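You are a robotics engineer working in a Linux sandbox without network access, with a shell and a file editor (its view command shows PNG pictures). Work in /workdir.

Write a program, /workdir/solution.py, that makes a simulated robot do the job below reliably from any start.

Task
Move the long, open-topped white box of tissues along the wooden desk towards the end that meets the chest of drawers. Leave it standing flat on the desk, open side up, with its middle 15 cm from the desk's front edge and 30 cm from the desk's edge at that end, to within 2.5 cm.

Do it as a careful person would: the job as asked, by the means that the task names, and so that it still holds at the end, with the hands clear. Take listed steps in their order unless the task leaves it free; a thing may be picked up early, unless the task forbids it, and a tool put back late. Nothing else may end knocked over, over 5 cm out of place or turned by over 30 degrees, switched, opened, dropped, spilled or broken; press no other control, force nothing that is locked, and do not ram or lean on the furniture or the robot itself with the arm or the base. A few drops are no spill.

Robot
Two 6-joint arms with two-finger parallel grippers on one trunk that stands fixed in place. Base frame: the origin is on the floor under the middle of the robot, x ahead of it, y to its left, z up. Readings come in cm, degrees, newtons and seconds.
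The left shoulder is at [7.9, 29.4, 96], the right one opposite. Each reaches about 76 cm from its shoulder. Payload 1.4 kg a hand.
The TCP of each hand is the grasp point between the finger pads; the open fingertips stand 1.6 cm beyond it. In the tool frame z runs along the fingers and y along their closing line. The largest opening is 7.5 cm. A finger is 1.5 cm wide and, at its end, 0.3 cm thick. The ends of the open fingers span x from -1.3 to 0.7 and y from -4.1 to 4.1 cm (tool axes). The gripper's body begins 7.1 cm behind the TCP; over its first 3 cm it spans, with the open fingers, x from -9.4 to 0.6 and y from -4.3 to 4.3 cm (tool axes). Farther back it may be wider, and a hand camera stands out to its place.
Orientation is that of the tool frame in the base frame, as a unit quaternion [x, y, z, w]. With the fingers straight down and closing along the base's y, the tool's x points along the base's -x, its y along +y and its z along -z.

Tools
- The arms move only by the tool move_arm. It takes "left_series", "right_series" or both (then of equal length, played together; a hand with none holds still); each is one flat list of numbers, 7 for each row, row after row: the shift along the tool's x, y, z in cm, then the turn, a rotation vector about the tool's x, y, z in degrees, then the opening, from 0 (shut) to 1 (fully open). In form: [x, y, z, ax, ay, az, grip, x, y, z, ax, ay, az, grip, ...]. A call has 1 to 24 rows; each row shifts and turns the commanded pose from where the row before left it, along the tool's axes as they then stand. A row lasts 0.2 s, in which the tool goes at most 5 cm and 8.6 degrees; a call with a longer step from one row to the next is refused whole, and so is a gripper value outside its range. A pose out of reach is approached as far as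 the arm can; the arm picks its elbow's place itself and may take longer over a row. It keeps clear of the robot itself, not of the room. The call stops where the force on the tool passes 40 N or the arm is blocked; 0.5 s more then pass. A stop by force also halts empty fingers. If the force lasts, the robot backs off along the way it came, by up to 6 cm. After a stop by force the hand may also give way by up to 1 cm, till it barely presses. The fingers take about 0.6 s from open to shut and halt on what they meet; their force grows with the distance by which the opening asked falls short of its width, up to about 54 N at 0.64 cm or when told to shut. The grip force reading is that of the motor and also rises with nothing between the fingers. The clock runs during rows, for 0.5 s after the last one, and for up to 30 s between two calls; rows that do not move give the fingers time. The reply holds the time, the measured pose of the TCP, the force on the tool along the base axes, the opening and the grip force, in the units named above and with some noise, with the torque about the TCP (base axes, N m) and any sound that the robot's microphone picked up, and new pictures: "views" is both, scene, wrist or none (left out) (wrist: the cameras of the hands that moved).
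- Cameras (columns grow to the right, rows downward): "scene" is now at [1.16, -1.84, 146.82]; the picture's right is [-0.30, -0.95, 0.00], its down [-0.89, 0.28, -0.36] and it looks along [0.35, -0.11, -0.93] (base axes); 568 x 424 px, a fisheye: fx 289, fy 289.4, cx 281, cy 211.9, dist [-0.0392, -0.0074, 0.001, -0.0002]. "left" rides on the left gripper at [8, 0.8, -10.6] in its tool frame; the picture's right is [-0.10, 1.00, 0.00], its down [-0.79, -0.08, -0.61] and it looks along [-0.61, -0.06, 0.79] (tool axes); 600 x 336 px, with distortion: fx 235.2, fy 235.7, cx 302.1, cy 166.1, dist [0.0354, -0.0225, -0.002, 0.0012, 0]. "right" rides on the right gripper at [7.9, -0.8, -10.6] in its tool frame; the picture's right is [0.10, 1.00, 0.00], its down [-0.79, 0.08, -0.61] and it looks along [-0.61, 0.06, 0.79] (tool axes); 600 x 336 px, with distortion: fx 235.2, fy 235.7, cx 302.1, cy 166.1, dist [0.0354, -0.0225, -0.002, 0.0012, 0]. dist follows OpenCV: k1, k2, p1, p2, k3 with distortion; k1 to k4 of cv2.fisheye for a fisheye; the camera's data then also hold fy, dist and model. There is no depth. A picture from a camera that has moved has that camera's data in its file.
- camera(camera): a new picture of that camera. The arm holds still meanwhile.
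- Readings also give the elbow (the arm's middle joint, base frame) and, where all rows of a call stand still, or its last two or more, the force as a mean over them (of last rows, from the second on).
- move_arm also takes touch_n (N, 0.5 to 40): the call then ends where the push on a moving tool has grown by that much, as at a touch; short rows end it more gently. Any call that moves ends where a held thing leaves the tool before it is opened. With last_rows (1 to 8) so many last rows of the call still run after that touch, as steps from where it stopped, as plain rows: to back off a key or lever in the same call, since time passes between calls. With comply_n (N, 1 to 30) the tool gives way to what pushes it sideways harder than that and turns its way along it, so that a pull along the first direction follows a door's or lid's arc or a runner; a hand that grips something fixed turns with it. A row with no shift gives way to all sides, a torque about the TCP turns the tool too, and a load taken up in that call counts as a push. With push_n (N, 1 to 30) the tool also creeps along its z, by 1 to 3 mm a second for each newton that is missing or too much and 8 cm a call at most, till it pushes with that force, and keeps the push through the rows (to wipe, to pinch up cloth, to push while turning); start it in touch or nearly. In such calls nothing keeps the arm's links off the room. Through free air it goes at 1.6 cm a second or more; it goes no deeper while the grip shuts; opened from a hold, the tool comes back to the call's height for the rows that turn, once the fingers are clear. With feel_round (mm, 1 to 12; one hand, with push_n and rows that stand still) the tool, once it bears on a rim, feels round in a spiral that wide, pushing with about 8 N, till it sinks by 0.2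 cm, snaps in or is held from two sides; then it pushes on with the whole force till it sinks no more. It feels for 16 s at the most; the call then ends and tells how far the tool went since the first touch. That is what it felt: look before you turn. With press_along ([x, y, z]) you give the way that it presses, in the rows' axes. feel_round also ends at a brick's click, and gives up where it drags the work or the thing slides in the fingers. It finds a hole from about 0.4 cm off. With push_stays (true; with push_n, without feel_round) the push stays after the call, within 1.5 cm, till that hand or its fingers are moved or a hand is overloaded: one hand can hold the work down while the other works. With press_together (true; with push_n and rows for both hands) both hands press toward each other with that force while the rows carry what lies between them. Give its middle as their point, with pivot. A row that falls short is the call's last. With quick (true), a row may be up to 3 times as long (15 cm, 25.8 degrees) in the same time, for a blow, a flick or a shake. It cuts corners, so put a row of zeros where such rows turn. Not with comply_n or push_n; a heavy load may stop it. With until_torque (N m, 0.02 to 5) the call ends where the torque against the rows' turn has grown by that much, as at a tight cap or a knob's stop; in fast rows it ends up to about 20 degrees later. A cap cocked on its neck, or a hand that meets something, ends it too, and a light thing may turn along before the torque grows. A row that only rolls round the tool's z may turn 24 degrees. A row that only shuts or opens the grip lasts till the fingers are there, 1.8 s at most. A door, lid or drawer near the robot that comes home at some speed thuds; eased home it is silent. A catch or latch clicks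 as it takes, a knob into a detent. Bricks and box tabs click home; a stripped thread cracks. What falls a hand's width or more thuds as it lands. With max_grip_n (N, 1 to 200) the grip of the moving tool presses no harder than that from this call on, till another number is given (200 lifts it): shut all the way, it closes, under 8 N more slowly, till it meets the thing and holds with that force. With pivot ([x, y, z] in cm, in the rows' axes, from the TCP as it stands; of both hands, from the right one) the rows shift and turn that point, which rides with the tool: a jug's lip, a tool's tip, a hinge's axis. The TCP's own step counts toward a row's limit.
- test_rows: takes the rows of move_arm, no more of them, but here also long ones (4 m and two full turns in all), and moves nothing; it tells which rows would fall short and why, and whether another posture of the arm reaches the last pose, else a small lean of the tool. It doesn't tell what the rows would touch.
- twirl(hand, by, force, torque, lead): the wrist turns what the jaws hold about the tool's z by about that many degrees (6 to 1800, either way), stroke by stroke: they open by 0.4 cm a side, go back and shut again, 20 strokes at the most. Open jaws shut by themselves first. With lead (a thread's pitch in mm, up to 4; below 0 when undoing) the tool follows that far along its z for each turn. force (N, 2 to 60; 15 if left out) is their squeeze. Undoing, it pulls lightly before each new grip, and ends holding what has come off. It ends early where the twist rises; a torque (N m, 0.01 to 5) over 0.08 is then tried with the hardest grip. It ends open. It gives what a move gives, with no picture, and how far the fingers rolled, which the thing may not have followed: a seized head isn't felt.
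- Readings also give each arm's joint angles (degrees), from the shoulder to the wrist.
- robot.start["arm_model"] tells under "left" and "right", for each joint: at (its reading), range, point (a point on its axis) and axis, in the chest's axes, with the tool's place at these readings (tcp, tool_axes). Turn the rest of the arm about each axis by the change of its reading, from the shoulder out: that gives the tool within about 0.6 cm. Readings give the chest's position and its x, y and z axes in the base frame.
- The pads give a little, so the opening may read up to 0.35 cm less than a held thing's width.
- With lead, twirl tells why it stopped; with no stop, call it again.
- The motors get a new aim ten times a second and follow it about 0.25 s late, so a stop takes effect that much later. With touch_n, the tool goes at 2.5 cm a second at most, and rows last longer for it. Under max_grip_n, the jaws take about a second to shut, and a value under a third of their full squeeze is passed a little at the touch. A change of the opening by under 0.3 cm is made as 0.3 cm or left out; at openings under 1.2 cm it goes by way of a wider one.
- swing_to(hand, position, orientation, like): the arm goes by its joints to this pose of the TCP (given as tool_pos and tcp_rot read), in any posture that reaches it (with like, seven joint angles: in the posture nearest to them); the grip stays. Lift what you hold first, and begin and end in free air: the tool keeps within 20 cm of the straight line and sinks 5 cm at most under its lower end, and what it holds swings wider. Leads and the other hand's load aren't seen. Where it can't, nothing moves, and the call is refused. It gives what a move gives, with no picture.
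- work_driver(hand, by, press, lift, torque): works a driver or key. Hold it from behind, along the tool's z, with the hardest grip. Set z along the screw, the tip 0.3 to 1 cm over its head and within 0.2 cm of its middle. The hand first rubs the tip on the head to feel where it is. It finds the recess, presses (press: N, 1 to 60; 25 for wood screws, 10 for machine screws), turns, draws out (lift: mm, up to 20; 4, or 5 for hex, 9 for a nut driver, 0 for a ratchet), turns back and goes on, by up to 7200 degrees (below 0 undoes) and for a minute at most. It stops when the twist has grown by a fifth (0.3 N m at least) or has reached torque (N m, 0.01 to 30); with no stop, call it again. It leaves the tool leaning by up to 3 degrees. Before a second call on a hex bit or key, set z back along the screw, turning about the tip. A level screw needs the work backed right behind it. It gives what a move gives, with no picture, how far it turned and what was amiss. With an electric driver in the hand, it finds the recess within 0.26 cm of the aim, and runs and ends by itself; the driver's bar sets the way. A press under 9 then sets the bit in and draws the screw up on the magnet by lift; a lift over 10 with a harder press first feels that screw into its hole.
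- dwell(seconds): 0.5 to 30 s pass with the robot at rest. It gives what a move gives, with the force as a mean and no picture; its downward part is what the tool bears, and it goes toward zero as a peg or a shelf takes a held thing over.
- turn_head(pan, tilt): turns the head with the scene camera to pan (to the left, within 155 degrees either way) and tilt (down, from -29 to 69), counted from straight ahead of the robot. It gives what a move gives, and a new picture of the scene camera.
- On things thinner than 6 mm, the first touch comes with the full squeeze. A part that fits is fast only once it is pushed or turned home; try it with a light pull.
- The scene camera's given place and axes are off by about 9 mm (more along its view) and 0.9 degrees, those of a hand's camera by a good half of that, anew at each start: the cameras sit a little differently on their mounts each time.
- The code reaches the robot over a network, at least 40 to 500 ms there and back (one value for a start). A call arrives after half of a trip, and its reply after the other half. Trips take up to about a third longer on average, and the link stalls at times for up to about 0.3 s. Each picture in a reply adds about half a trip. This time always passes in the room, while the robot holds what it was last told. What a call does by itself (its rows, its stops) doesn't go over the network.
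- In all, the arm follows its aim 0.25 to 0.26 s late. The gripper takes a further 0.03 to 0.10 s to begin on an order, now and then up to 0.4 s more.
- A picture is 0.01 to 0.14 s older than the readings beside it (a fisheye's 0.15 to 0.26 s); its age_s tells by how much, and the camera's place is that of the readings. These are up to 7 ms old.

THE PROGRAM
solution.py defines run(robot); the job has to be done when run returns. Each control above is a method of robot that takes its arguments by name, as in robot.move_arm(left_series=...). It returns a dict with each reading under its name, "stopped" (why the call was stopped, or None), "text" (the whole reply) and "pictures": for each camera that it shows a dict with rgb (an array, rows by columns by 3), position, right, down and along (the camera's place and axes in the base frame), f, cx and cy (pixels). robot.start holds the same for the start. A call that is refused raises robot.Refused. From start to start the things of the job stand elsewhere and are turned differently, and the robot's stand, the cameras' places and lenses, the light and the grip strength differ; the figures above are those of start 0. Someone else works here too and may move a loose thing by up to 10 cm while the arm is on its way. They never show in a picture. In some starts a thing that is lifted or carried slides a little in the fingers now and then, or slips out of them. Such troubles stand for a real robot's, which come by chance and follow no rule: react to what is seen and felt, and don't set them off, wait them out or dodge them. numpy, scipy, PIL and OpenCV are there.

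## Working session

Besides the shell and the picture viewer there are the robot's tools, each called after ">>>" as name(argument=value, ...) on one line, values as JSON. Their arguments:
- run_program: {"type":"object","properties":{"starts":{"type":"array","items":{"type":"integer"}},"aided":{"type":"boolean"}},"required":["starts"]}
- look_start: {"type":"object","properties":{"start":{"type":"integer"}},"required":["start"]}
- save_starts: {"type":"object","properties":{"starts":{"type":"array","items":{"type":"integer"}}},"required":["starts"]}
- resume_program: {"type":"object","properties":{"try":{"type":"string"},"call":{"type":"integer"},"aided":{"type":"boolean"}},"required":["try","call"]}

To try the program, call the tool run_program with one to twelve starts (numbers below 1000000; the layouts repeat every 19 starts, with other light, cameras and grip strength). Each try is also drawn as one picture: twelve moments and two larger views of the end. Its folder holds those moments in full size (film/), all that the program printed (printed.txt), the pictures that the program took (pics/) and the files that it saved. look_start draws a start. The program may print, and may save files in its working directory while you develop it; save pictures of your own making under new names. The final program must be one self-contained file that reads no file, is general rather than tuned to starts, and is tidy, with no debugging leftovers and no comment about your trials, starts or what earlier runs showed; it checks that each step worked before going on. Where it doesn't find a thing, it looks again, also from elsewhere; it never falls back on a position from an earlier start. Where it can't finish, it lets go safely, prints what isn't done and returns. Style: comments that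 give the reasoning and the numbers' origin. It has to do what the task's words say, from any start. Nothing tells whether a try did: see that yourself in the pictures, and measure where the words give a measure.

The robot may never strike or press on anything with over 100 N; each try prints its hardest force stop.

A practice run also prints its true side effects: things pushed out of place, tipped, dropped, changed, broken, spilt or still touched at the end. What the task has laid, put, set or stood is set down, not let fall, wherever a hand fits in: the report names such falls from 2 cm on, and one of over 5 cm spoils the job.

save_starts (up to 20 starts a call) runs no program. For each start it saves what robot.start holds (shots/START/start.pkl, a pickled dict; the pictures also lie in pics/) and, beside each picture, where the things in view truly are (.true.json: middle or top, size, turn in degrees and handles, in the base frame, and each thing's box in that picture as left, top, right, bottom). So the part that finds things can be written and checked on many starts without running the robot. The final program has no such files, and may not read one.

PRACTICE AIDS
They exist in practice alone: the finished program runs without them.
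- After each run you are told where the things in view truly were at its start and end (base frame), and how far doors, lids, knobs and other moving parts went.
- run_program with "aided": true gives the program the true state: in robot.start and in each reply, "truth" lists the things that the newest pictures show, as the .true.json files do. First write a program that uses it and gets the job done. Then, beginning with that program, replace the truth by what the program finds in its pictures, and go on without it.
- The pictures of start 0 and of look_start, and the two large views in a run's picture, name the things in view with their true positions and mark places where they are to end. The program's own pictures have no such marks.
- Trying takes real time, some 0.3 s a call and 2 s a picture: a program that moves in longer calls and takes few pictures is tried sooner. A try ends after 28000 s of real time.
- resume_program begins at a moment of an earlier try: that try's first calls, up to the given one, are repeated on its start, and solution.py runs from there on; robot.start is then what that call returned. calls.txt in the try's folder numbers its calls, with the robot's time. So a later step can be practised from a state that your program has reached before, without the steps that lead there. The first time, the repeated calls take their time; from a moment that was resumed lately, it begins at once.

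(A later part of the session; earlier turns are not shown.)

>>> run_program(starts=[0], aided=true)

```text
start 0: the program ran to its end; ended at 36 s after 19 calls; force stops 0; side effects: none; picture: runs/002_start0/film.png
truly, at the start (base frame, cm): tissue box middle [50.5, -20.8, 78.6], turned -90.0 degrees; desk front strip top [49.5, -45.0, 75.0], turned -90.0 degrees; pencil drawer middle [56.2, 26.5, 64.4], slid to 0.0 (shut 0.0, open 31.2); left drawstring middle [75.1, 7.5, 78.2]; front tripod leg middle [76.5, 4.8, 76.9], turned to -0.0 degrees (shut 0.0, open 55.0); right drawstring middle [75.7, 0.4, 78.4]; lower tripod leg middle [77.0, 4.8, 75.6], turned to -0.0 degrees (shut 0.0, open 55.0); rear tripod leg middle [77.9, 4.7, 76.7], turned to -0.0 degrees (shut 0.0, open 55.0); folded mini tripod middle [77.0, -0.9, 76.3], turned -96.0 degrees
truly, at the end (base frame, cm): tissue box middle [50.0, -27.0, 78.6], turned -90.0 degrees; desk front strip top [49.5, -45.0, 75.0], turned -90.0 degrees; pencil drawer middle [56.2, 26.5, 64.4], slid to 0.0 (shut 0.0, open 31.2)
truly, parts that move: pencil drawer slides from 0 (shut) to 312 (open) mm: 0 at the start, 0 to 0 on the way, 0 at the end; front tripod leg turns from 0 (shut) to 55 (open) degrees: -0 at the start, -0 to -0 on the way, -0 at the end; lower tripod leg turns from 0 (shut) to 55 (open) degrees: -0 at the start, -0 to -0 on the way, -0 at the end; rear tripod leg turns from 0 (shut) to 55 (open) degrees: -0 at the start, -0 to -0 on the way, -0 at the end; cable drawer slides from 0 (shut) to 312 (open) mm: 0 at the start, 0 to 0 on the way, 0 at the end; top desk drawer slides from 0 (shut) to 343 (open) mm: 0 at the start, 0 to 0 on the way, 0 at the end
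 position: [-0.01, 0.01, 96.0]
chest axes: [[1.0, 0.0, 0.0], [0.0, 1.0, 0.0], [0.0, 0.0, 1.0]]
head pan, tilt: [-17.7, 68.8]
right cmd [ 26.25 -46.63 102.  ] got [ 26.16 -46.52 101.94] rot err [ 0.1  0.2 -0. ] None [-2.1, 0.9, -2.6] [-33.7, 5.6, 0.0, 89.7, 84.5, 90.5, -33.5] 5.2
right cmd [ 14. -55. 102.] got [ 13.97 -54.91 102.04] rot err [0.  0.3 0.5] None [-1.2, 5.2, -3.4] [-72.5, 7.9, 0.0, 86.9, 85.2, 90.2, 2.0] 8.0
time_s: 18.6
left_tool_pos: [14.03, 54.95, 99.67]
left_tcp_rot: [-0.609, 0.793, 0.001, 0.001]
left_contact_force: [-0.9, -2.2, -2.0]
left_ft_torque: [0.02, 0.02, 0.03]
left_width: 7.49
left_grasp_force: 0.1
left_joint angles: [-72.6, 7.4, 0.0, 92.9, 79.6, 90.0, 2.4]
left_elbow: [7.63, 35.09, 122.2]
right_tool_pos: [13.95, -54.94, 102.06]
right_tcp_rot: [0.605, 0.796, -0.001, -0.001]
right_contact_force: [0.0, 2.4, -1.4]
right_ft_torque: [-0.02, 0.01, 0.0]
right_width: 7.49
right_grasp_force: 0.1
right_joint angles: [-72.5, 7.9, 0.0, 86.9, 85.2, 90.2, 2.0]
right_elbow: [7.69, -35.39, 122.11]
chest position: [-0.01, 0.01, 96.0]
chest axes: [[1.0, 0.0, 0.0], [0.0, 1.0, 0.0], [0.0, 0.0, 1.0]]
head pan, tilt: [-25.0, 50.0]
right cmd [ 42.5 -20.8  98. ] got [ 42.42 -20.77  98.11] rot err [ 0.1 -0.3 -0.5] None [-9.3, -2.7, -4.2] [12.7, 34.2, 0.0, 59.7, 85.7, 89.9, 13.2] 21.7
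right cmd [ 46.5 -20.8  88. ] got [ 46.45 -20.59  88.71] rot err [ 0.3 -0.8 -0.1] None [-6.8, -1.6, 0.2] [11.8, 44.0, 0.0, 64.7, 70.5, 89.9, 11.9] 22.9
right cmd [ 46.5 -32.4  88. ] got [ 46.41 -32.16  87.54] rot err [ 0.   0.8 -0.1] None [6.4, -0.2, -0.1] [-2.8, 43.7, 0.0, 68.2, 68.9, 90.0, -2.6] 24.1
right cmd [ 46.5 -32.4  88. ] got [ 46.31 -32.26  88.27] rot err [ 0.2 -9.3 -0.2] None [-8.2, -0.5, -1.3] [-2.8, 56.1, 0.0, 46.8, 87.7, 90.3, -2.6] 25.4
right cmd [ 38.5 -20.8  84. ] got [ 39.06 -20.76  82.48] rot err [-0.2 -8.5  0.2] None [4.7, 1.0, -2.3] [19.5, 8.0, 0.0, 141.3, -6.2, 102.1, 15.3] 27.7
right cmd [ 30. -45. 102.] got [ 27.69 -44.74  99.18] rot err [ 0.1 -9.4 -0.2] None [-4.3, 3.3, -4.1] [-32.4, -1.3, 0.0, 102.2, 71.2, 84.9, -31.8] 29.9
left cmd [ 35.  40. 102.] got [34.72 40.01 99.88] rot err [-0.2 -0.3  0.3] None [-6.2, -1.8, -2.9] [-17.0, 16.3, 0.0, 81.5, 81.9, 89.7, -16.6] 32.7
left cmd [38. 35. 95.] got [37.98 34.92 93.2 ] rot err [ 0.  -0.9 -0.1] None [0.8, 1.4, 2.2] [-11.3, 20.3, 0.0, 91.4, 67.5, 89.9, 18.6] 34.3
left cmd [38. 40. 92.] got [38.04 39.9  89.91] rot err [ 0.  -0.5  0.1] None [-6.2, -2.4, -0.8] [-15.3, 24.7, 0.0, 92.8, 62.0, 89.9, -15.2] 35.9
```

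```bash
cd /workdir; cat runs/002_start0/printed.txt | head -30; ls runs/002_start0 runs/002_start0/pics; cat runs/002_start0/calls.txt | cut -c1-200
```

```text
{'name': 'tissue box', 'centre': [50.5, -20.8, 78.6], 'size': [23.2, 11.8, 7.2], 'yaw': -90.0, 'tilt': 0, 'foot_top_z': [75.0, 82.2]}
left cmd [ 40.48  18.92 102.  ] got [40.3  19.05 99.76] rot err [-0.1 -0.1  0.1] None [-6.8, 2.6, -3.8] [16.0, 30.5, 0.0, 61.7, 87.6, 90.3, 15.8] 1.3
left cmd [ 14.  55. 102.] got [14.04 54.88 99.63] rot err [ 0.2 -0.  -0.1] None [-3.7, -6.4, -3.0] [-72.5, 7.2, 0.0, 93.1, 79.6, 90.0, 2.4] 4.4
time_s: 4.4
left_tool_pos: [14.04, 54.88, 99.63]
left_tcp_rot: [-0.608, 0.794, 0.001, 0.001]
left_contact_force: [-3.7, -6.4, -3.0]
left_ft_torque: [0.07, -0.06, -0.03]
left_width: 7.49
left_grasp_force: 0.1
left_joint angles: [-72.5, 7.2, 0.0, 93.1, 79.6, 90.0, 2.4]
left_elbow: [7.63, 35.09, 122.2]
right_tool_pos: [26.24, -46.64, 101.21]
right_tcp_rot: [0.002, 1.0, -0.005, 0.0]
right_contact_force: [0.3, -0.4, 0.5]
right_ft_torque: [-0.03, -0.03, -0.04]
right_width: 7.49
right_grasp_force: 0.1
right_joint angles: [-33.8, 5.6, 0.0, 91.3, 82.8, 90.5, -33.5]
right_elbow: [9.81, -32.51, 122.3]
left joints allow a turn about the tool's z of: [120.0, -120.0]
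chest position: [-0.01, 0.01, 96.0]
chest axes: [[1.0, 0.0, 0.0], [0.0, 1.0, 0.0], [0.0, 0.0, 1.0]]
head pan, tilt: [-17.7, 68.8]
right cmd [ 26.25 -46.63 102.  ] got [ 26.16 -46.52 101.94] rot err [ 0.1  0.2 -0. ] None [-2.1, 0.9, -2.6] [-33.7, 5.6, 0.0, 89.7, 84.5, 90.5, -33.5] 5.2
right cmd [ 14. -55. 102.] got [ 13.97 -54.91 102.04] rot err [0.  0.3 0.5] None [-1.2, 5.2, -3.4] [-72.5, 7.9, 0.0, 86.9, 85.2, 90.2, 2.0] 8.0
time_s: 18.6
left_tool_pos: [14.03, 54.95, 99.67]
left_tcp_rot: [-0.609, 0.793, 0.001, 0.001]
left_contact_force: [-0.9, -2.2, -2.0]
runs/002_start0:
calls.txt
film
film.png
pics
printed.txt
solution.py

runs/002_start0/pics:
000_left.json
000_left.png
000_right.json
000_right.png
000_scene.json
000_scene.png
006_scene.json
006_scene.png
007_scene.json
007_scene.png
008_scene.json
008_scene.png
009_scene.json
009_scene.png
010_scene.json
010_scene.png
011_scene.json
011_scene.png
012_right.json
012_right.png
012_scene.json
012_scene.png
013_right.json
013_right.png
013_scene.json
013_scene.png
014_right.json
014_right.png
014_scene.json
014_scene.png
015_right.json
015_right.png
015_scene.json
015_scene.png
016_right.json
016_right.png
016_scene.json
016_scene.png
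018_left.json
018_left.png
018_scene.json
018_scene.png
019_left.json
019_left.png
019_scene.json
019_scene.png
020_left.json
020_left.png
020_scene.json
020_scene.png
1 1.3 s move_arm
2 4.4 s move_arm
3 5.2 s move_arm
4 8.0 s move_arm
5 9.2 s turn_head
6 10.6 s turn_head
7 11.9 s turn_head
8 13.6 s turn_head
9 16.8 s turn_head
10 18.6 s turn_head
11 21.7 s move_arm
12 22.9 s move_arm
13 24.1 s move_arm
14 25.4 s move_arm
15 27.7 s move_arm
16 29.9 s move_arm
17 32.7 s move_arm
18 34.3 s move_arm
19 35.9 s move_arm
```

View /workdir/runs/002_start0/film.png

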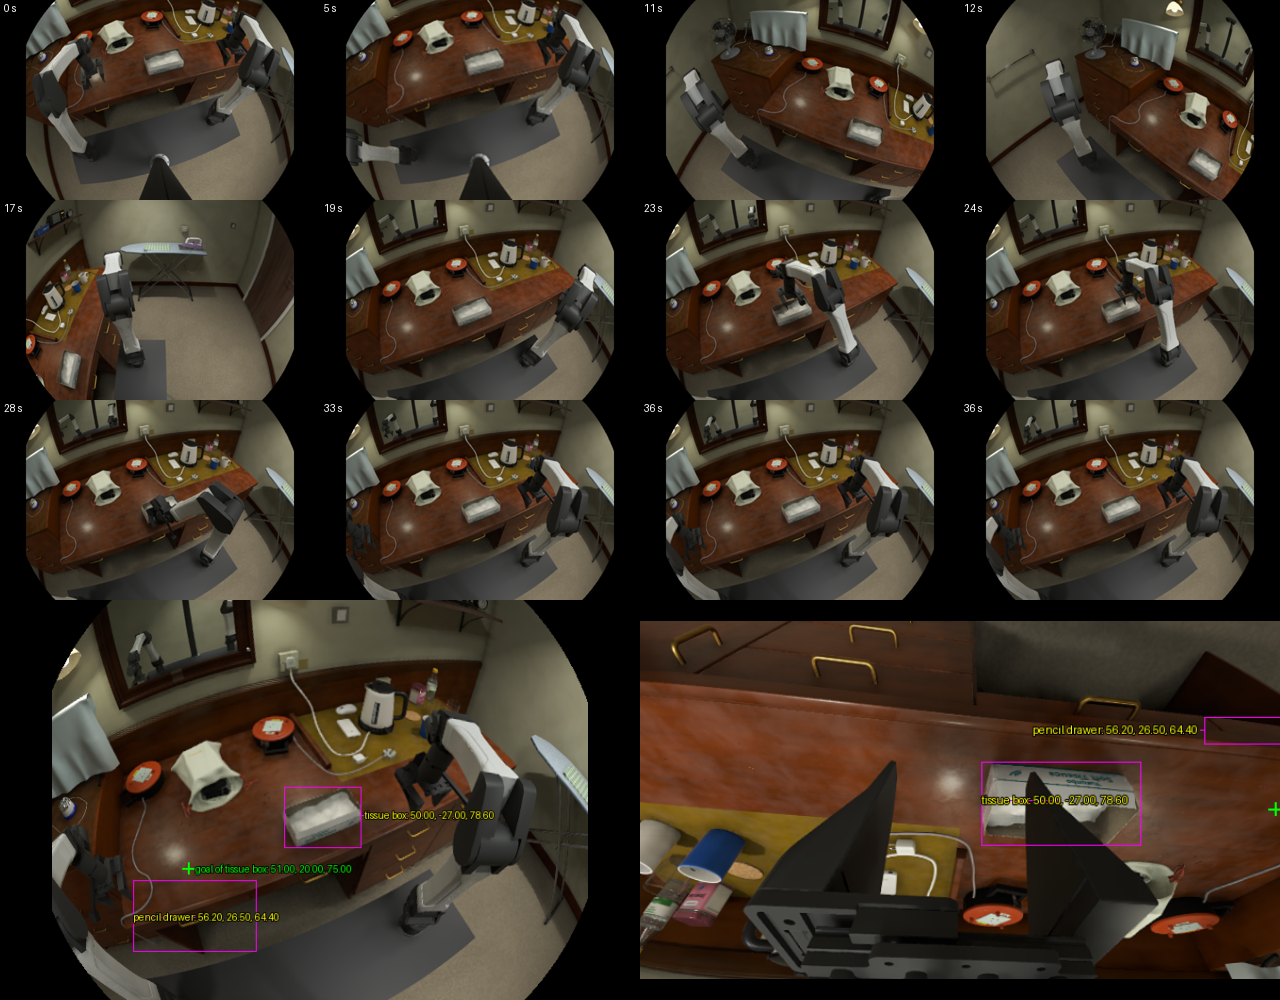

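```bash
cd /workdir; cat > dev/mont.py <<'E'
import sys,cv2,numpy as np
out,cols,scale=sys.argv[1],int(sys.argv[2]),float(sys.argv[3])
ims=[]
for f in sys.argv[4:]:
    im=cv2.imread(f);im=cv2.resize(im,None,fx=scale,fy=scale,interpolation=cv2.INTER_CUBIC)
    cv2.putText(im,f.split('/')[-1][:-4],(5,18),0,0.6,(0,255,0),1);ims.append(im)
H=max(i.shape[0] for i in ims);W=max(i.shape[1] for i in ims)
ims=[cv2.copyMakeBorder(i,0,H-i.shape[0],0,W-i.shape[1],0) for i in ims]
while len(ims)%cols: ims.append(ims[0]*0)
cv2.imwrite(out,np.vstack([np.hstack(ims[k:k+cols]) for k in range(0,len(ims),cols)]))
E
P=runs/002_start0/pics
python3 dev/mont.py dev/m1.png 2 1.2 $P/01[2-6]_right.png $P/018_left.png
python3 dev/mont.py dev/m2.png 2 1.2 $P/00[6789]_scene.png
python3 dev/mont.py dev/m3.png 3 0.9 $P/01[1-6]_scene.png
```

```text
(no output)
```

View /workdir/dev/m1.png

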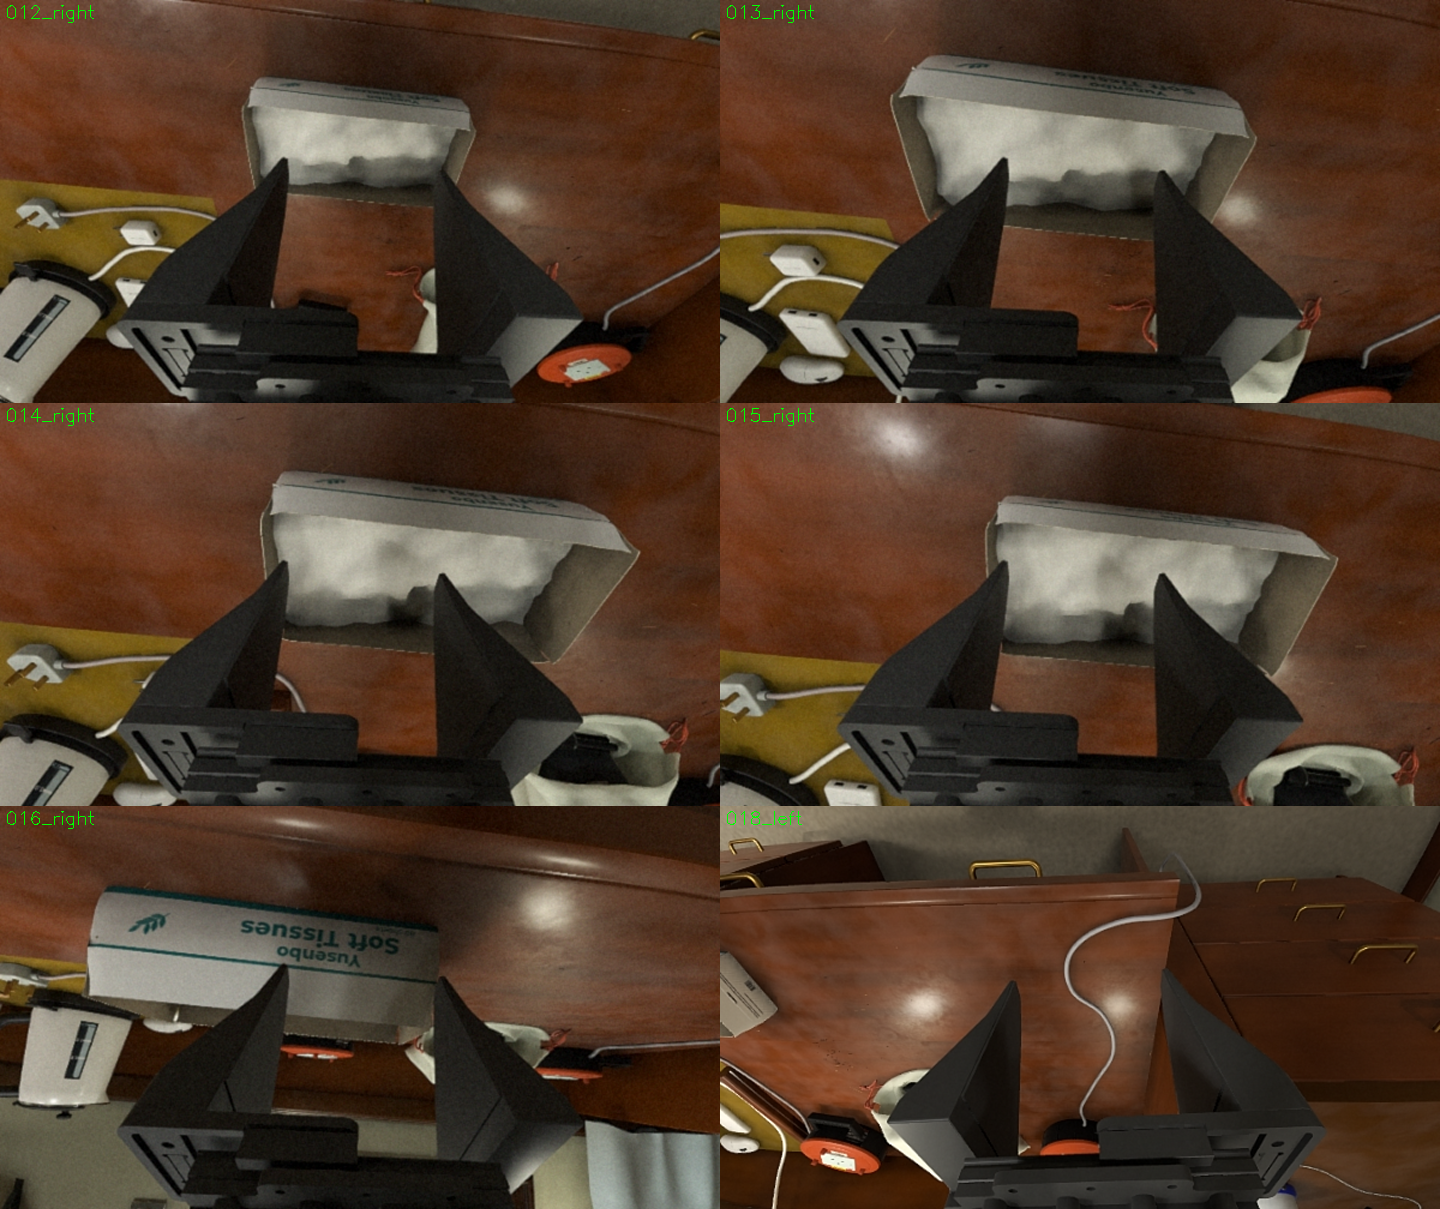

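View /workdir/dev/m2.png

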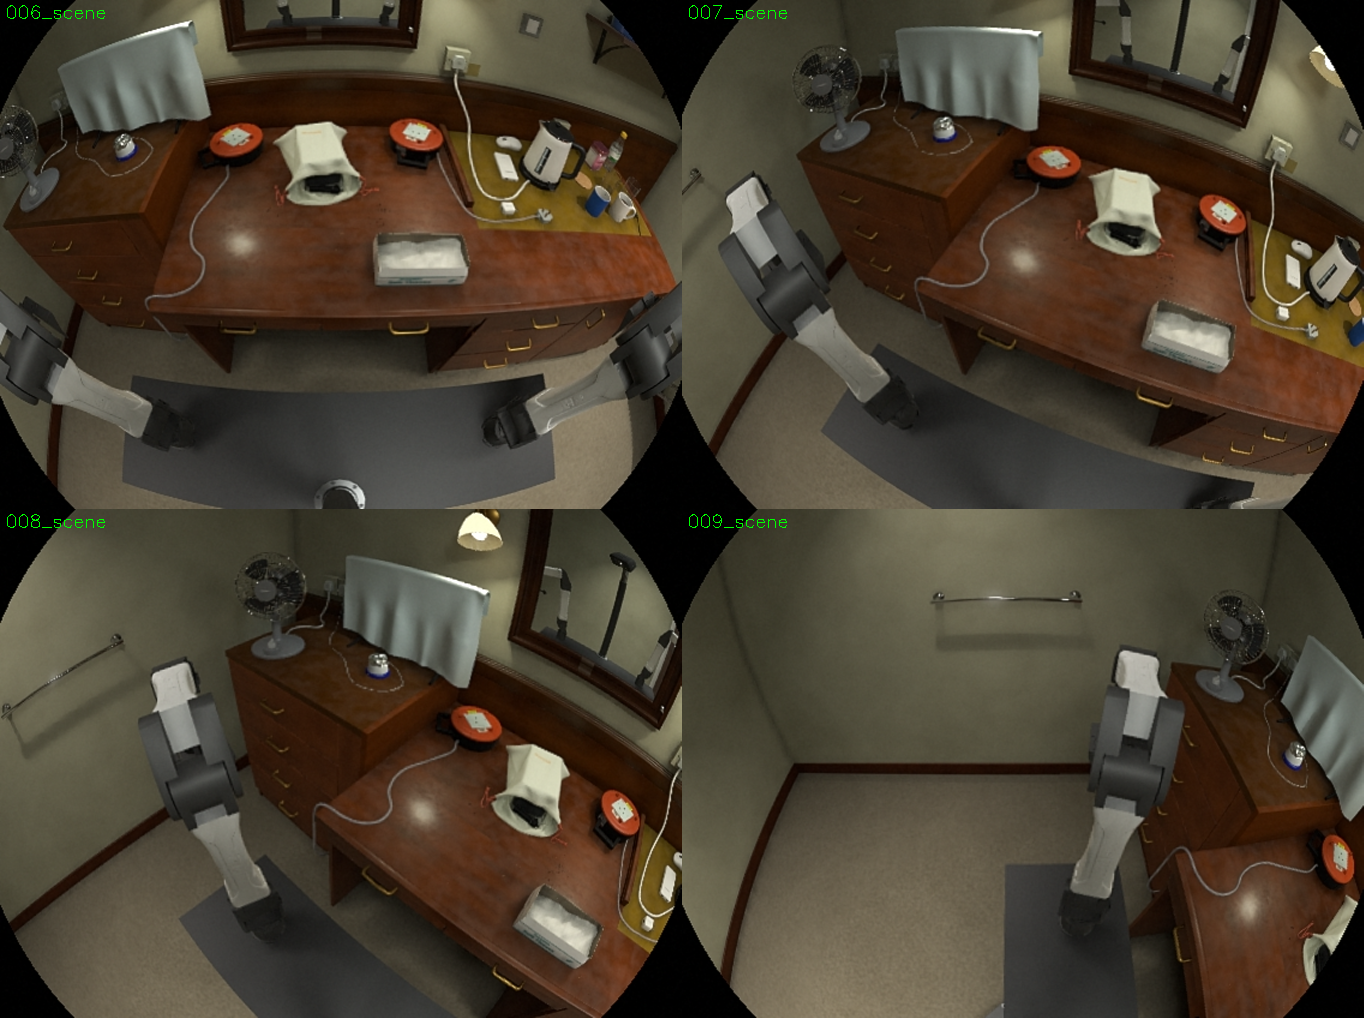

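View /workdir/dev/m3.png

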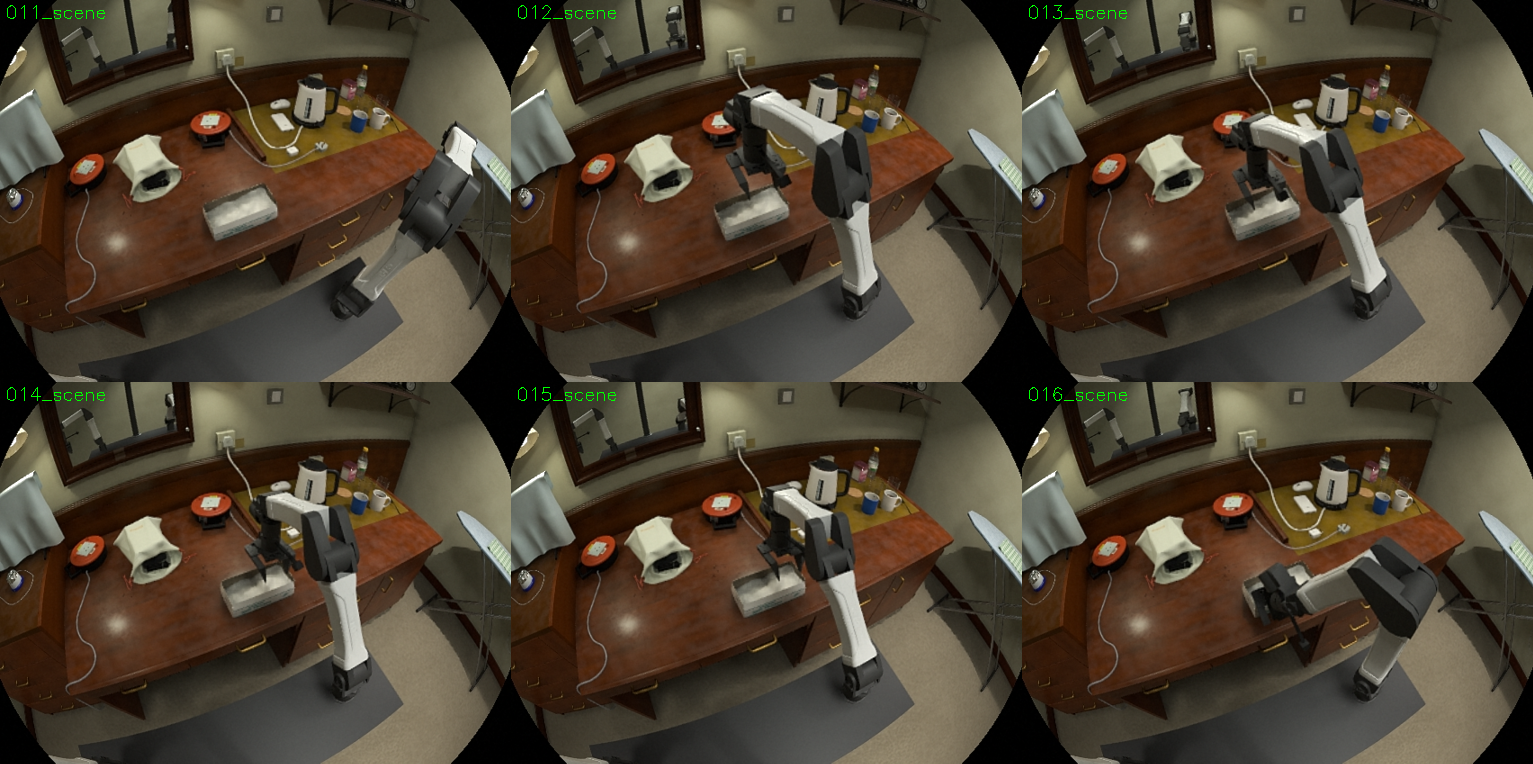

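```bash
cd /workdir; cat > dev/cam.py <<'E'
import numpy as np,cv2,json
def load(f):
    p=json.load(open(f+'.json'));p['rgb']=cv2.imread(f+'.png')[:,:,::-1].copy();return p
def project(p,X):
    X=np.asarray(X,float)
    A=np.array([p['right'],p['down'],p['along']],float)
    c=(X-np.array(p['position']))@A.T
    k=p['dist']
    if p['model']=='fisheye':
        r=np.hypot(c[...,0],c[...,1])+1e-9;t=np.arctan2(r,c[...,2]);t2=t*t
        s=t*(1+t2*(k[0]+t2*(k[1]+t2*(k[2]+t2*k[3]))))/r
        x,y=c[...,0]*s,c[...,1]*s
    else:
        z=np.maximum(c[...,2],1e-3);a,b=c[...,0]/z,c[...,1]/z;r2=np.minimum(a*a+b*b,3)
        g=1+r2*(k[0]+r2*(k[1]+r2*k[4]))
        x=a*g+2*k[2]*a*b+k[3]*(r2+2*a*a);y=b*g+k[2]*(r2+2*b*b)+2*k[3]*a*b
    return np.stack([p['cx']+p['f']*x,p['cy']+p['fy']*y],-1)
def top(p,z,x0,x1,y0,y1,res):
    xs=np.arange(x1,x0,-res);ys=np.arange(y1,y0,-res)
    X=np.stack([*np.meshgrid(xs,ys,indexing='ij'),np.full((len(xs),len(ys)),z)],-1)
    uv=project(p,X).astype(np.float32)
    return cv2.remap(p['rgb'],uv[...,0],uv[...,1],cv2.INTER_CUBIC)
E
cat > dev/t2.py <<'E'
import sys;sys.path.insert(0,'dev')
from cam import *
o=[]
for n in ['006','007','008']:
    p=load(f'runs/002_start0/pics/{n}_scene')
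    t=top(p,75,20,95,-70,80,0.125)[:,:,::-1]
    t=(255*(t/255.)**0.7).astype(np.uint8)
    for x,y in [(36,50),(36,0),(36,-50),(60,50),(80,50),(51,20)]: cv2.circle(t,(int((80-y)*8),int((95-x)*8)),2,(0,255,0),-1)
    o.append(t)
cv2.imwrite('dev/m1.png',np.vstack(o[:2]))
E
python3 dev/t2.py
```

```text
(no output)
```

View /workdir/dev/m1.png

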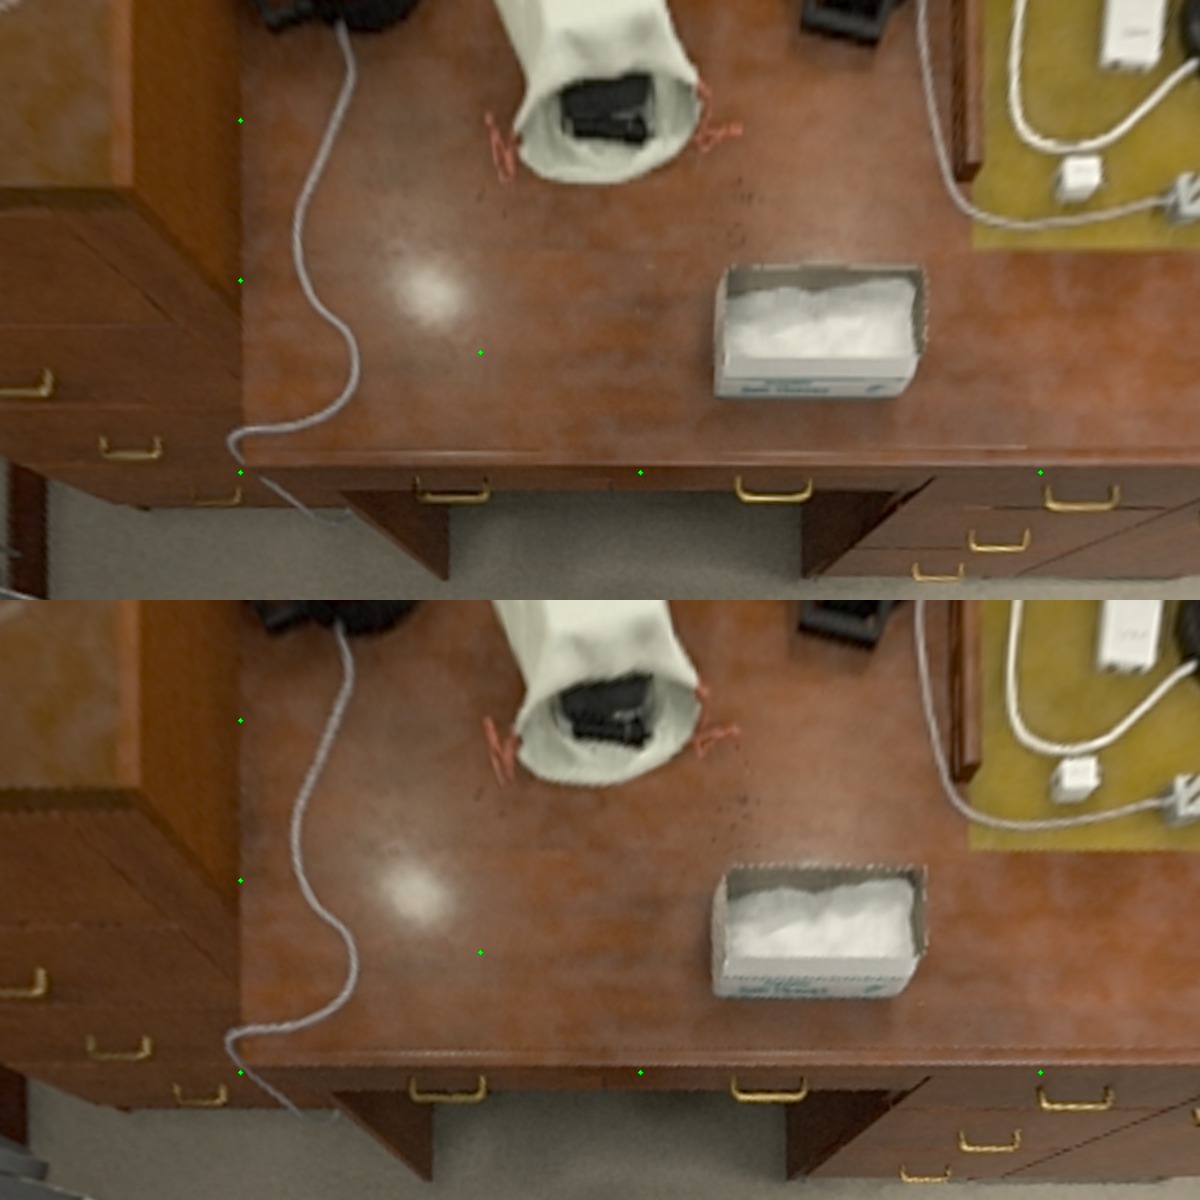

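```bash
cd /workdir; cat > dev/t3.py <<'E'
import sys;sys.path.insert(0,'dev')
from cam import *
def draw(p,c,s=2):
    im=cv2.resize(p['rgb'][:,:,::-1],None,fx=s,fy=s,interpolation=cv2.INTER_CUBIC)
    im=(255*(im/255.)**0.75).astype(np.uint8)
    V=np.array([[c[0]+a*5.9,c[1]+b*11.6,z] for z in (75,82.2) for a,b in[(-1,-1),(1,-1),(1,1),(-1,1)]])
    for i,j in [(0,1),(1,2),(2,3),(3,0),(4,5),(5,6),(6,7),(7,4),(0,4),(1,5),(2,6),(3,7)]:
        for u in project(p,np.linspace(V[i],V[j],15)):
            cv2.circle(im,tuple(np.round((u+.5)*s-.5).astype(int)),1,(0,255,0),-1)
    return im
P='runs/002_start0/pics/'
a=draw(load(P+'013_right'),(50.5,-20.8),3)[50:750,300:1700];b=draw(load(P+'016_right'),(50,-27),3)[100:700,100:1500]
cv2.imwrite('dev/m1.png',np.vstack([a,b]))
E
python3 dev/t3.py
```

```text
(no output)
```

View /workdir/dev/m1.png

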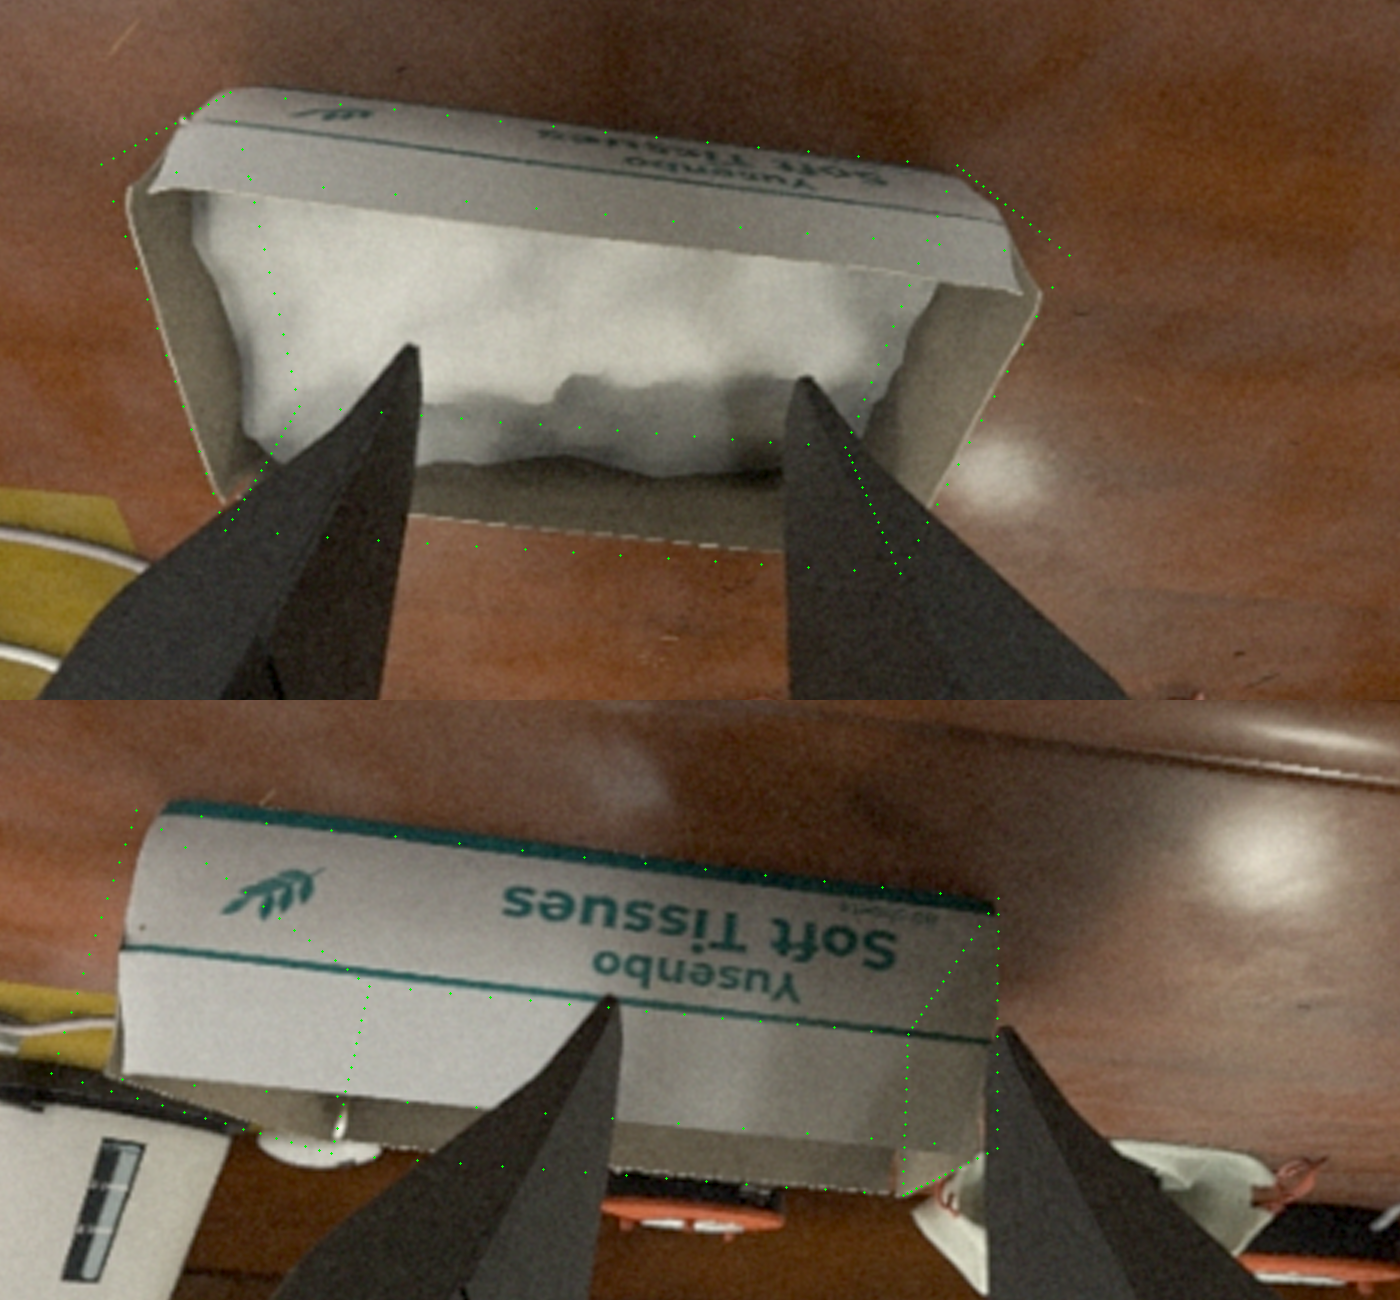

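```bash
cd /workdir; cat > solution.py <<'E'
import numpy as np
from scipy.spatial.transform import Rotation as Rot
DOWN=np.diag([-1.,1,-1])
def ori(yaw=0,tilt=0,roll=0):
    return Rot.from_euler('z',yaw,degrees=True).as_matrix()@Rot.from_euler('y',-tilt,degrees=True).as_matrix()@DOWN@Rot.from_euler('z',roll,degrees=True).as_matrix()
BOX={}
def note(r):
    for t in r.get('truth') or []:
        if t['name']=='tissue box': BOX.update(t)
class Arm:
    def __init__(s,robot,hand):
        s.robot=robot;s.hand=hand;s.read(robot.start);s.g=1.0
    def read(s,r):
        s.p=np.array(r[s.hand+'_tool_pos'],float);s.R=Rot.from_quat(r[s.hand+'_tcp_rot']).as_matrix();note(r)
    def go(s,p=None,R=None,g=None,step=4,turn=7,rest=0,**kw):
        p=s.p if p is None else np.array(p,float);R=s.R if R is None else R;g=s.g if g is None else g
        rv=Rot.from_matrix(s.R.T@R).as_rotvec()
        n=int(max(1,np.ceil(np.linalg.norm(p-s.p)/step),np.ceil(np.degrees(np.linalg.norm(rv))/turn)))
        rows=[];Rk=s.R.copy();d=(p-s.p)/n
        for i in range(n):
            rows.append([*(Rk.T@d),*np.degrees(rv/n),g]);Rk=Rk@Rot.from_rotvec(rv/n).as_matrix()
        rows+=[[0]*6+[g]]*rest
        for i in range(0,len(rows),24):
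            r=s.robot.move_arm(**{s.hand+'_series':[float(v) for row in rows[i:i+24] for v in row]},**kw)
            if r['stopped']: break
        s.g=g;s.read(r);h=s.hand
        print(h,'cmd',np.round(p,2),'got',s.p,'rot',np.round(np.degrees(Rot.from_matrix(s.R@R.T).as_rotvec()),1),r['stopped'],r[h+'_contact_force'],r[h+'_width'],r[h+'_grasp_force'],r['time_s'],BOX.get('centre'),BOX.get('yaw'),BOX.get('tilt'))
        extra=[l for l in r['text'].split('\n') if not l.startswith(('left_','right_','chest','head','time_s'))]
        if extra: print('   ',extra)
        return r
def run(robot):
    L=Arm(robot,'left');R=Arm(robot,'right')
    L.go([L.p[0],L.p[1],100]);L.go([14,55,100],ori(75,0))
    note(robot.turn_head(pan=0,tilt=55))
    c=np.array(BOX['centre'])
    O=ori(0,20)
    R.go([c[0],c[1],90],O,g=0,views='both')
    R.go([c[0],c[1],87],O,g=0,views='both',rest=5)
    c=np.array(BOX['centre'])
    R.go([c[0],c[1],87],O,g=0,views='both')
    R.go([c[0],c[1],77],O,step=.5,touch_n=5,views='both')
    R.go([c[0],c[1],88],O,views='both')
    c=np.array(BOX['centre'])
    R.go([c[0],c[1]-11.3,88],O,g=.7,views='both')
    R.go([c[0],c[1]-11.3,81.5],O,step=.5,touch_n=8,views='both')
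    R.go(g=0,max_grip_n=10,rest=6,views='both')
    R.go(R.p+[0,10,0],O,step=2,views='both')
    R.go(R.p+[4,10,0],O,step=2,views='both')
    R.go(R.p+[-4,0,0],O,step=2,views='both')
    R.go(g=.6,rest=3,views='both')
    R.go(R.p+[0,0,8],O,views='both')
E
```

```text
(no output)
```

>>> run_program(starts=[0], aided=true)

```text
start 0: the program ran to its end; ended at 34 s after 16 calls; force stops 0; side effects: none; picture: runs/003_start0/film.png
truly, at the start (base frame, cm): tissue box middle [50.5, -20.8, 78.6], turned -90.0 degrees; desk front strip top [49.5, -45.0, 75.0], turned -90.0 degrees; pencil drawer middle [56.2, 26.5, 64.4], slid to 0.0 (shut 0.0, open 31.2); left drawstring middle [75.1, 7.5, 78.2]; front tripod leg middle [76.5, 4.8, 76.9], turned to -0.0 degrees (shut 0.0, open 55.0); right drawstring middle [75.7, 0.4, 78.4]; lower tripod leg middle [77.0, 4.8, 75.6], turned to -0.0 degrees (shut 0.0, open 55.0); rear tripod leg middle [77.9, 4.7, 76.7], turned to -0.0 degrees (shut 0.0, open 55.0); folded mini tripod middle [77.0, -0.9, 76.3], turned -96.0 degrees
truly, at the end (base frame, cm): tissue box middle [51.4, -1.2, 78.6], turned -90.0 degrees; cable drawer middle [56.2, -18.7, 64.4], slid to 0.0 (shut 0.0, open 31.2); right drawstring middle [75.7, 0.4, 78.4]; right drawstring knot middle [77.8, -11.9, 75.4], turned -79.0 degrees; folded mini tripod middle [77.0, -0.9, 76.3], turned -96.0 degrees; left drawstring middle [75.1, 7.5, 78.2]; front tripod leg middle [76.5, 4.8, 76.9], turned to -0.0 degrees (shut 0.0, open 55.0); lower tripod leg middle [77.0, 4.8, 75.6], turned to -0.0 degrees (shut 0.0, open 55.0); rear tripod leg middle [77.9, 4.7, 76.7], turned to -0.0 degrees (shut 0.0, open 55.0); drawstring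 bag middle [87.6, 6.1, 79.4]; hard case middle [88.6, 5.7, 79.0], turned -79.0 degrees
truly, parts that move: pencil drawer slides from 0 (shut) to 312 (open) mm: 0 at the start, 0 to 0 on the way, 0 at the end; front tripod leg turns from 0 (shut) to 55 (open) degrees: -0 at the start, -0 to -0 on the way, -0 at the end; lower tripod leg turns from 0 (shut) to 55 (open) degrees: -0 at the start, -0 to -0 on the way, -0 at the end; rear tripod leg turns from 0 (shut) to 55 (open) degrees: -0 at the start, -0 to -0 on the way, -0 at the end; cable drawer slides from 0 (shut) to 312 (open) mm: 0 at the start, 0 to 0 on the way, 0 at the end; hard case clasp turns from 0 (shut) to 100 (open) degrees: 0 at the start, 0 to 0 on the way, 0 at the end; top desk drawer slides from 0 (shut) to 343 (open) mm: 0 at the start, 0 to 0 on the way, 0 at the end
 0.9] 0.0 37.1 9.9 [50.5, -20.8, 78.6] -90.0 0
    ["right joints allow a turn about the tool's z of: [110.0, -130.0]"]
right cmd [ 50.5 -20.8  87. ] got [ 50.5  -20.69  86.97] rot [-0.3 -0.1 -0.3] None [1.9, 0.5, 0.8] 0.0 37.2 10.8 [50.5, -20.8, 78.6] -90.0 0
    ["right joints allow a turn about the tool's z of: [110.0, -130.0]"]
right cmd [ 50.5 -20.8  77. ] got [ 50.61 -20.82  76.97] rot [-0.2  0.2 -0. ] None [-0.6, 0.2, 3.1] 0.0 37.4 15.4 [50.5, -20.8, 78.6] -90.0 0
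    ["right joints allow a turn about the tool's z of: [110.0, -130.0]"]
right cmd [ 50.5 -20.8  88. ] got [ 50.14 -20.86  86.69] rot [-0.2  1.2  0.2] None [-0.7, 0.4, -1.8] 0.0 37.4 16.6 [50.5, -20.8, 78.6] -90.0 0
    ["right joints allow a turn about the tool's z of: [110.0, -130.0]"]
right cmd [ 50.5 -32.1  88. ] got [ 50.44 -32.05  87.84] rot [ 0.2  0.8 -0.2] None [-0.4, 0.5, -2.4] 5.28 0.0 17.9 [50.5, -20.8, 78.6] -90.0 0
    ["right joints allow a turn about the tool's z of: [120.0, -120.0]"]
right cmd [ 50.5 -32.1  81.5] got [ 51.05 -32.22  82.92] rot [ 0.1 -1.7  0.1] None [-1.3, -0.1, 2.5] 5.28 0.0 21.1 [50.5, -20.8, 78.6] -90.0 0
    ["right joints allow a turn about the tool's z of: [120.0, -120.0]"]
right cmd [ 51.05 -32.22  82.92] got [ 50.97 -32.22  82.65] rot [ 0.  -0.1 -0. ] None [-2.3, 0.9, 0.8] 0.3 12.4 26.2 [50.3, -20.8, 78.6] -89.0 0
    ["right joints allow a turn about the tool's z of: [120.0, -120.0]"]
right cmd [ 50.97 -22.22  82.65] got [ 51.03 -22.72  82.61] rot [-0.7 -0.4 -0.1] None [-7.5, -1.8, 0.7] 0.3 11.9 27.8 [50.3, -11.6, 78.6] -89.0 0
    ["right joints allow a turn about the tool's z of: [110.0, -130.0]"]
right cmd [ 55.03 -12.72  82.61] got [ 54.81 -13.01  82.67] rot [0.  0.8 0.5] None [-9.2, -4.6, 1.0] 0.3 12.8 29.6 [54.1, -2.0, 78.6] -88.0 0
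    ["right joints allow a turn about the tool's z of: [100.0, -140.0]"]
right cmd [ 50.81 -13.01  82.67] got [ 51.81 -12.19  82.71] rot [ 0.9 -1.7 -0.4] None [9.1, 2.2, 1.7] 0.3 12.7 30.7 [51.4, -1.2, 78.6] -90.0 0
    ["right joints allow a turn about the tool's z of: [90.0, -140.0]"]
right cmd [ 51.81 -12.19  82.71] got [ 51.88 -12.31  82.69] rot [-0.1  0.  -0.1] None [0.3, 0.2, -0.4] 4.48 0.0 33.2 [51.4, -1.2, 78.6] -90.0 0
    ["right joints allow a turn about the tool's z of: [100.0, -140.0]"]
right cmd [ 51.88 -12.31  90.69] got [ 51.   -12.35  89.27] rot [-0.6  2.5  0. ] None [-0.3, -1.1, -2.5] 4.48 0.0 34.2 [51.4, -1.2, 78.6] -90.0 0
    ["right joints allow a turn about the tool's z of: [100.0, -140.0]"]
```

```bash
cd /workdir; P=runs/003_start0/pics; ls $P | grep png | tr '\n' ' '; head -12 runs/003_start0/printed.txt
python3 dev/mont.py dev/m1.png 2 1.1 $P/007_right.png $P/008_right.png $P/010_right.png $P/011_right.png $P/012_right.png $P/014_right.png
python3 dev/mont.py dev/m2.png 2 1.1 $P/008_scene.png $P/010_scene.png $P/012_scene.png $P/014_scene.png
```

```text
000_left.png 000_right.png 000_scene.png 003_scene.png 004_right.png 004_scene.png 005_right.png 005_scene.png 006_right.png 006_scene.png 007_right.png 007_scene.png 008_right.png 008_scene.png 009_right.png 009_scene.png 010_right.png 010_scene.png 011_right.png 011_scene.png 012_right.png 012_scene.png 013_right.png 013_scene.png 014_right.png 014_scene.png 015_right.png 015_scene.png 016_right.png 016_scene.png left cmd [ 40.48  18.92 100.  ] got [40.32 19.03 99.92] rot [-0.1 -0.2  0.1] None [1.6, -0.9, 1.2] 7.49 0.0 1.2 [50.5, -20.8, 78.6] -90.0 0
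    ["left joints allow a turn about the tool's z of: [0.0, -100.0]"]
left cmd [ 14.  55. 100.] got [ 14.26  54.79 100.22] rot [ 0.3  0.2 -0.2] None [0.4, -2.8, -0.7] 7.49 0.0 4.2 [50.5, -20.8, 78.6] -90.0 0
    ["left joints allow a turn about the tool's z of: [130.0, -120.0]"]
right cmd [ 50.5 -20.8  90. ] got [ 50.21 -20.85  90.13] rot [0.5 0.2 0.4] None [-9.9, -1.7, -1.6] 0.0 37.9 8.1 [50.5, -20.8, 78.6] -90.0 0
    ["right joints allow a turn about the tool's z of: [110.0, -130.0]"]
right cmd [ 50.5 -20.8  87. ] got [ 50.84 -20.61  87.63] rot [-0.1 -0.9 -0.4] None [0.1, -0.5, 0.9] 0.0 37.1 9.9 [50.5, -20.8, 78.6] -90.0 0
    ["right joints allow a turn about the tool's z of: [110.0, -130.0]"]
right cmd [ 50.5 -20.8  87. ] got [ 50.5  -20.69  86.97] rot [-0.3 -0.1 -0.3] None [1.9, 0.5, 0.8] 0.0 37.2 10.8 [50.5, -20.8, 78.6] -90.0 0
    ["right joints allow a turn about the tool's z of: [110.0, -130.0]"]
right cmd [ 50.5 -20.8  77. ] got [ 50.61 -20.82  76.97] rot [-0.2  0.2 -0. ] None [-0.6, 0.2, 3.1] 0.0 37.4 15.4 [50.5, -20.8, 78.6] -90.0 0
    ["right joints allow a turn about the tool's z of: [110.0, -130.0]"]
```

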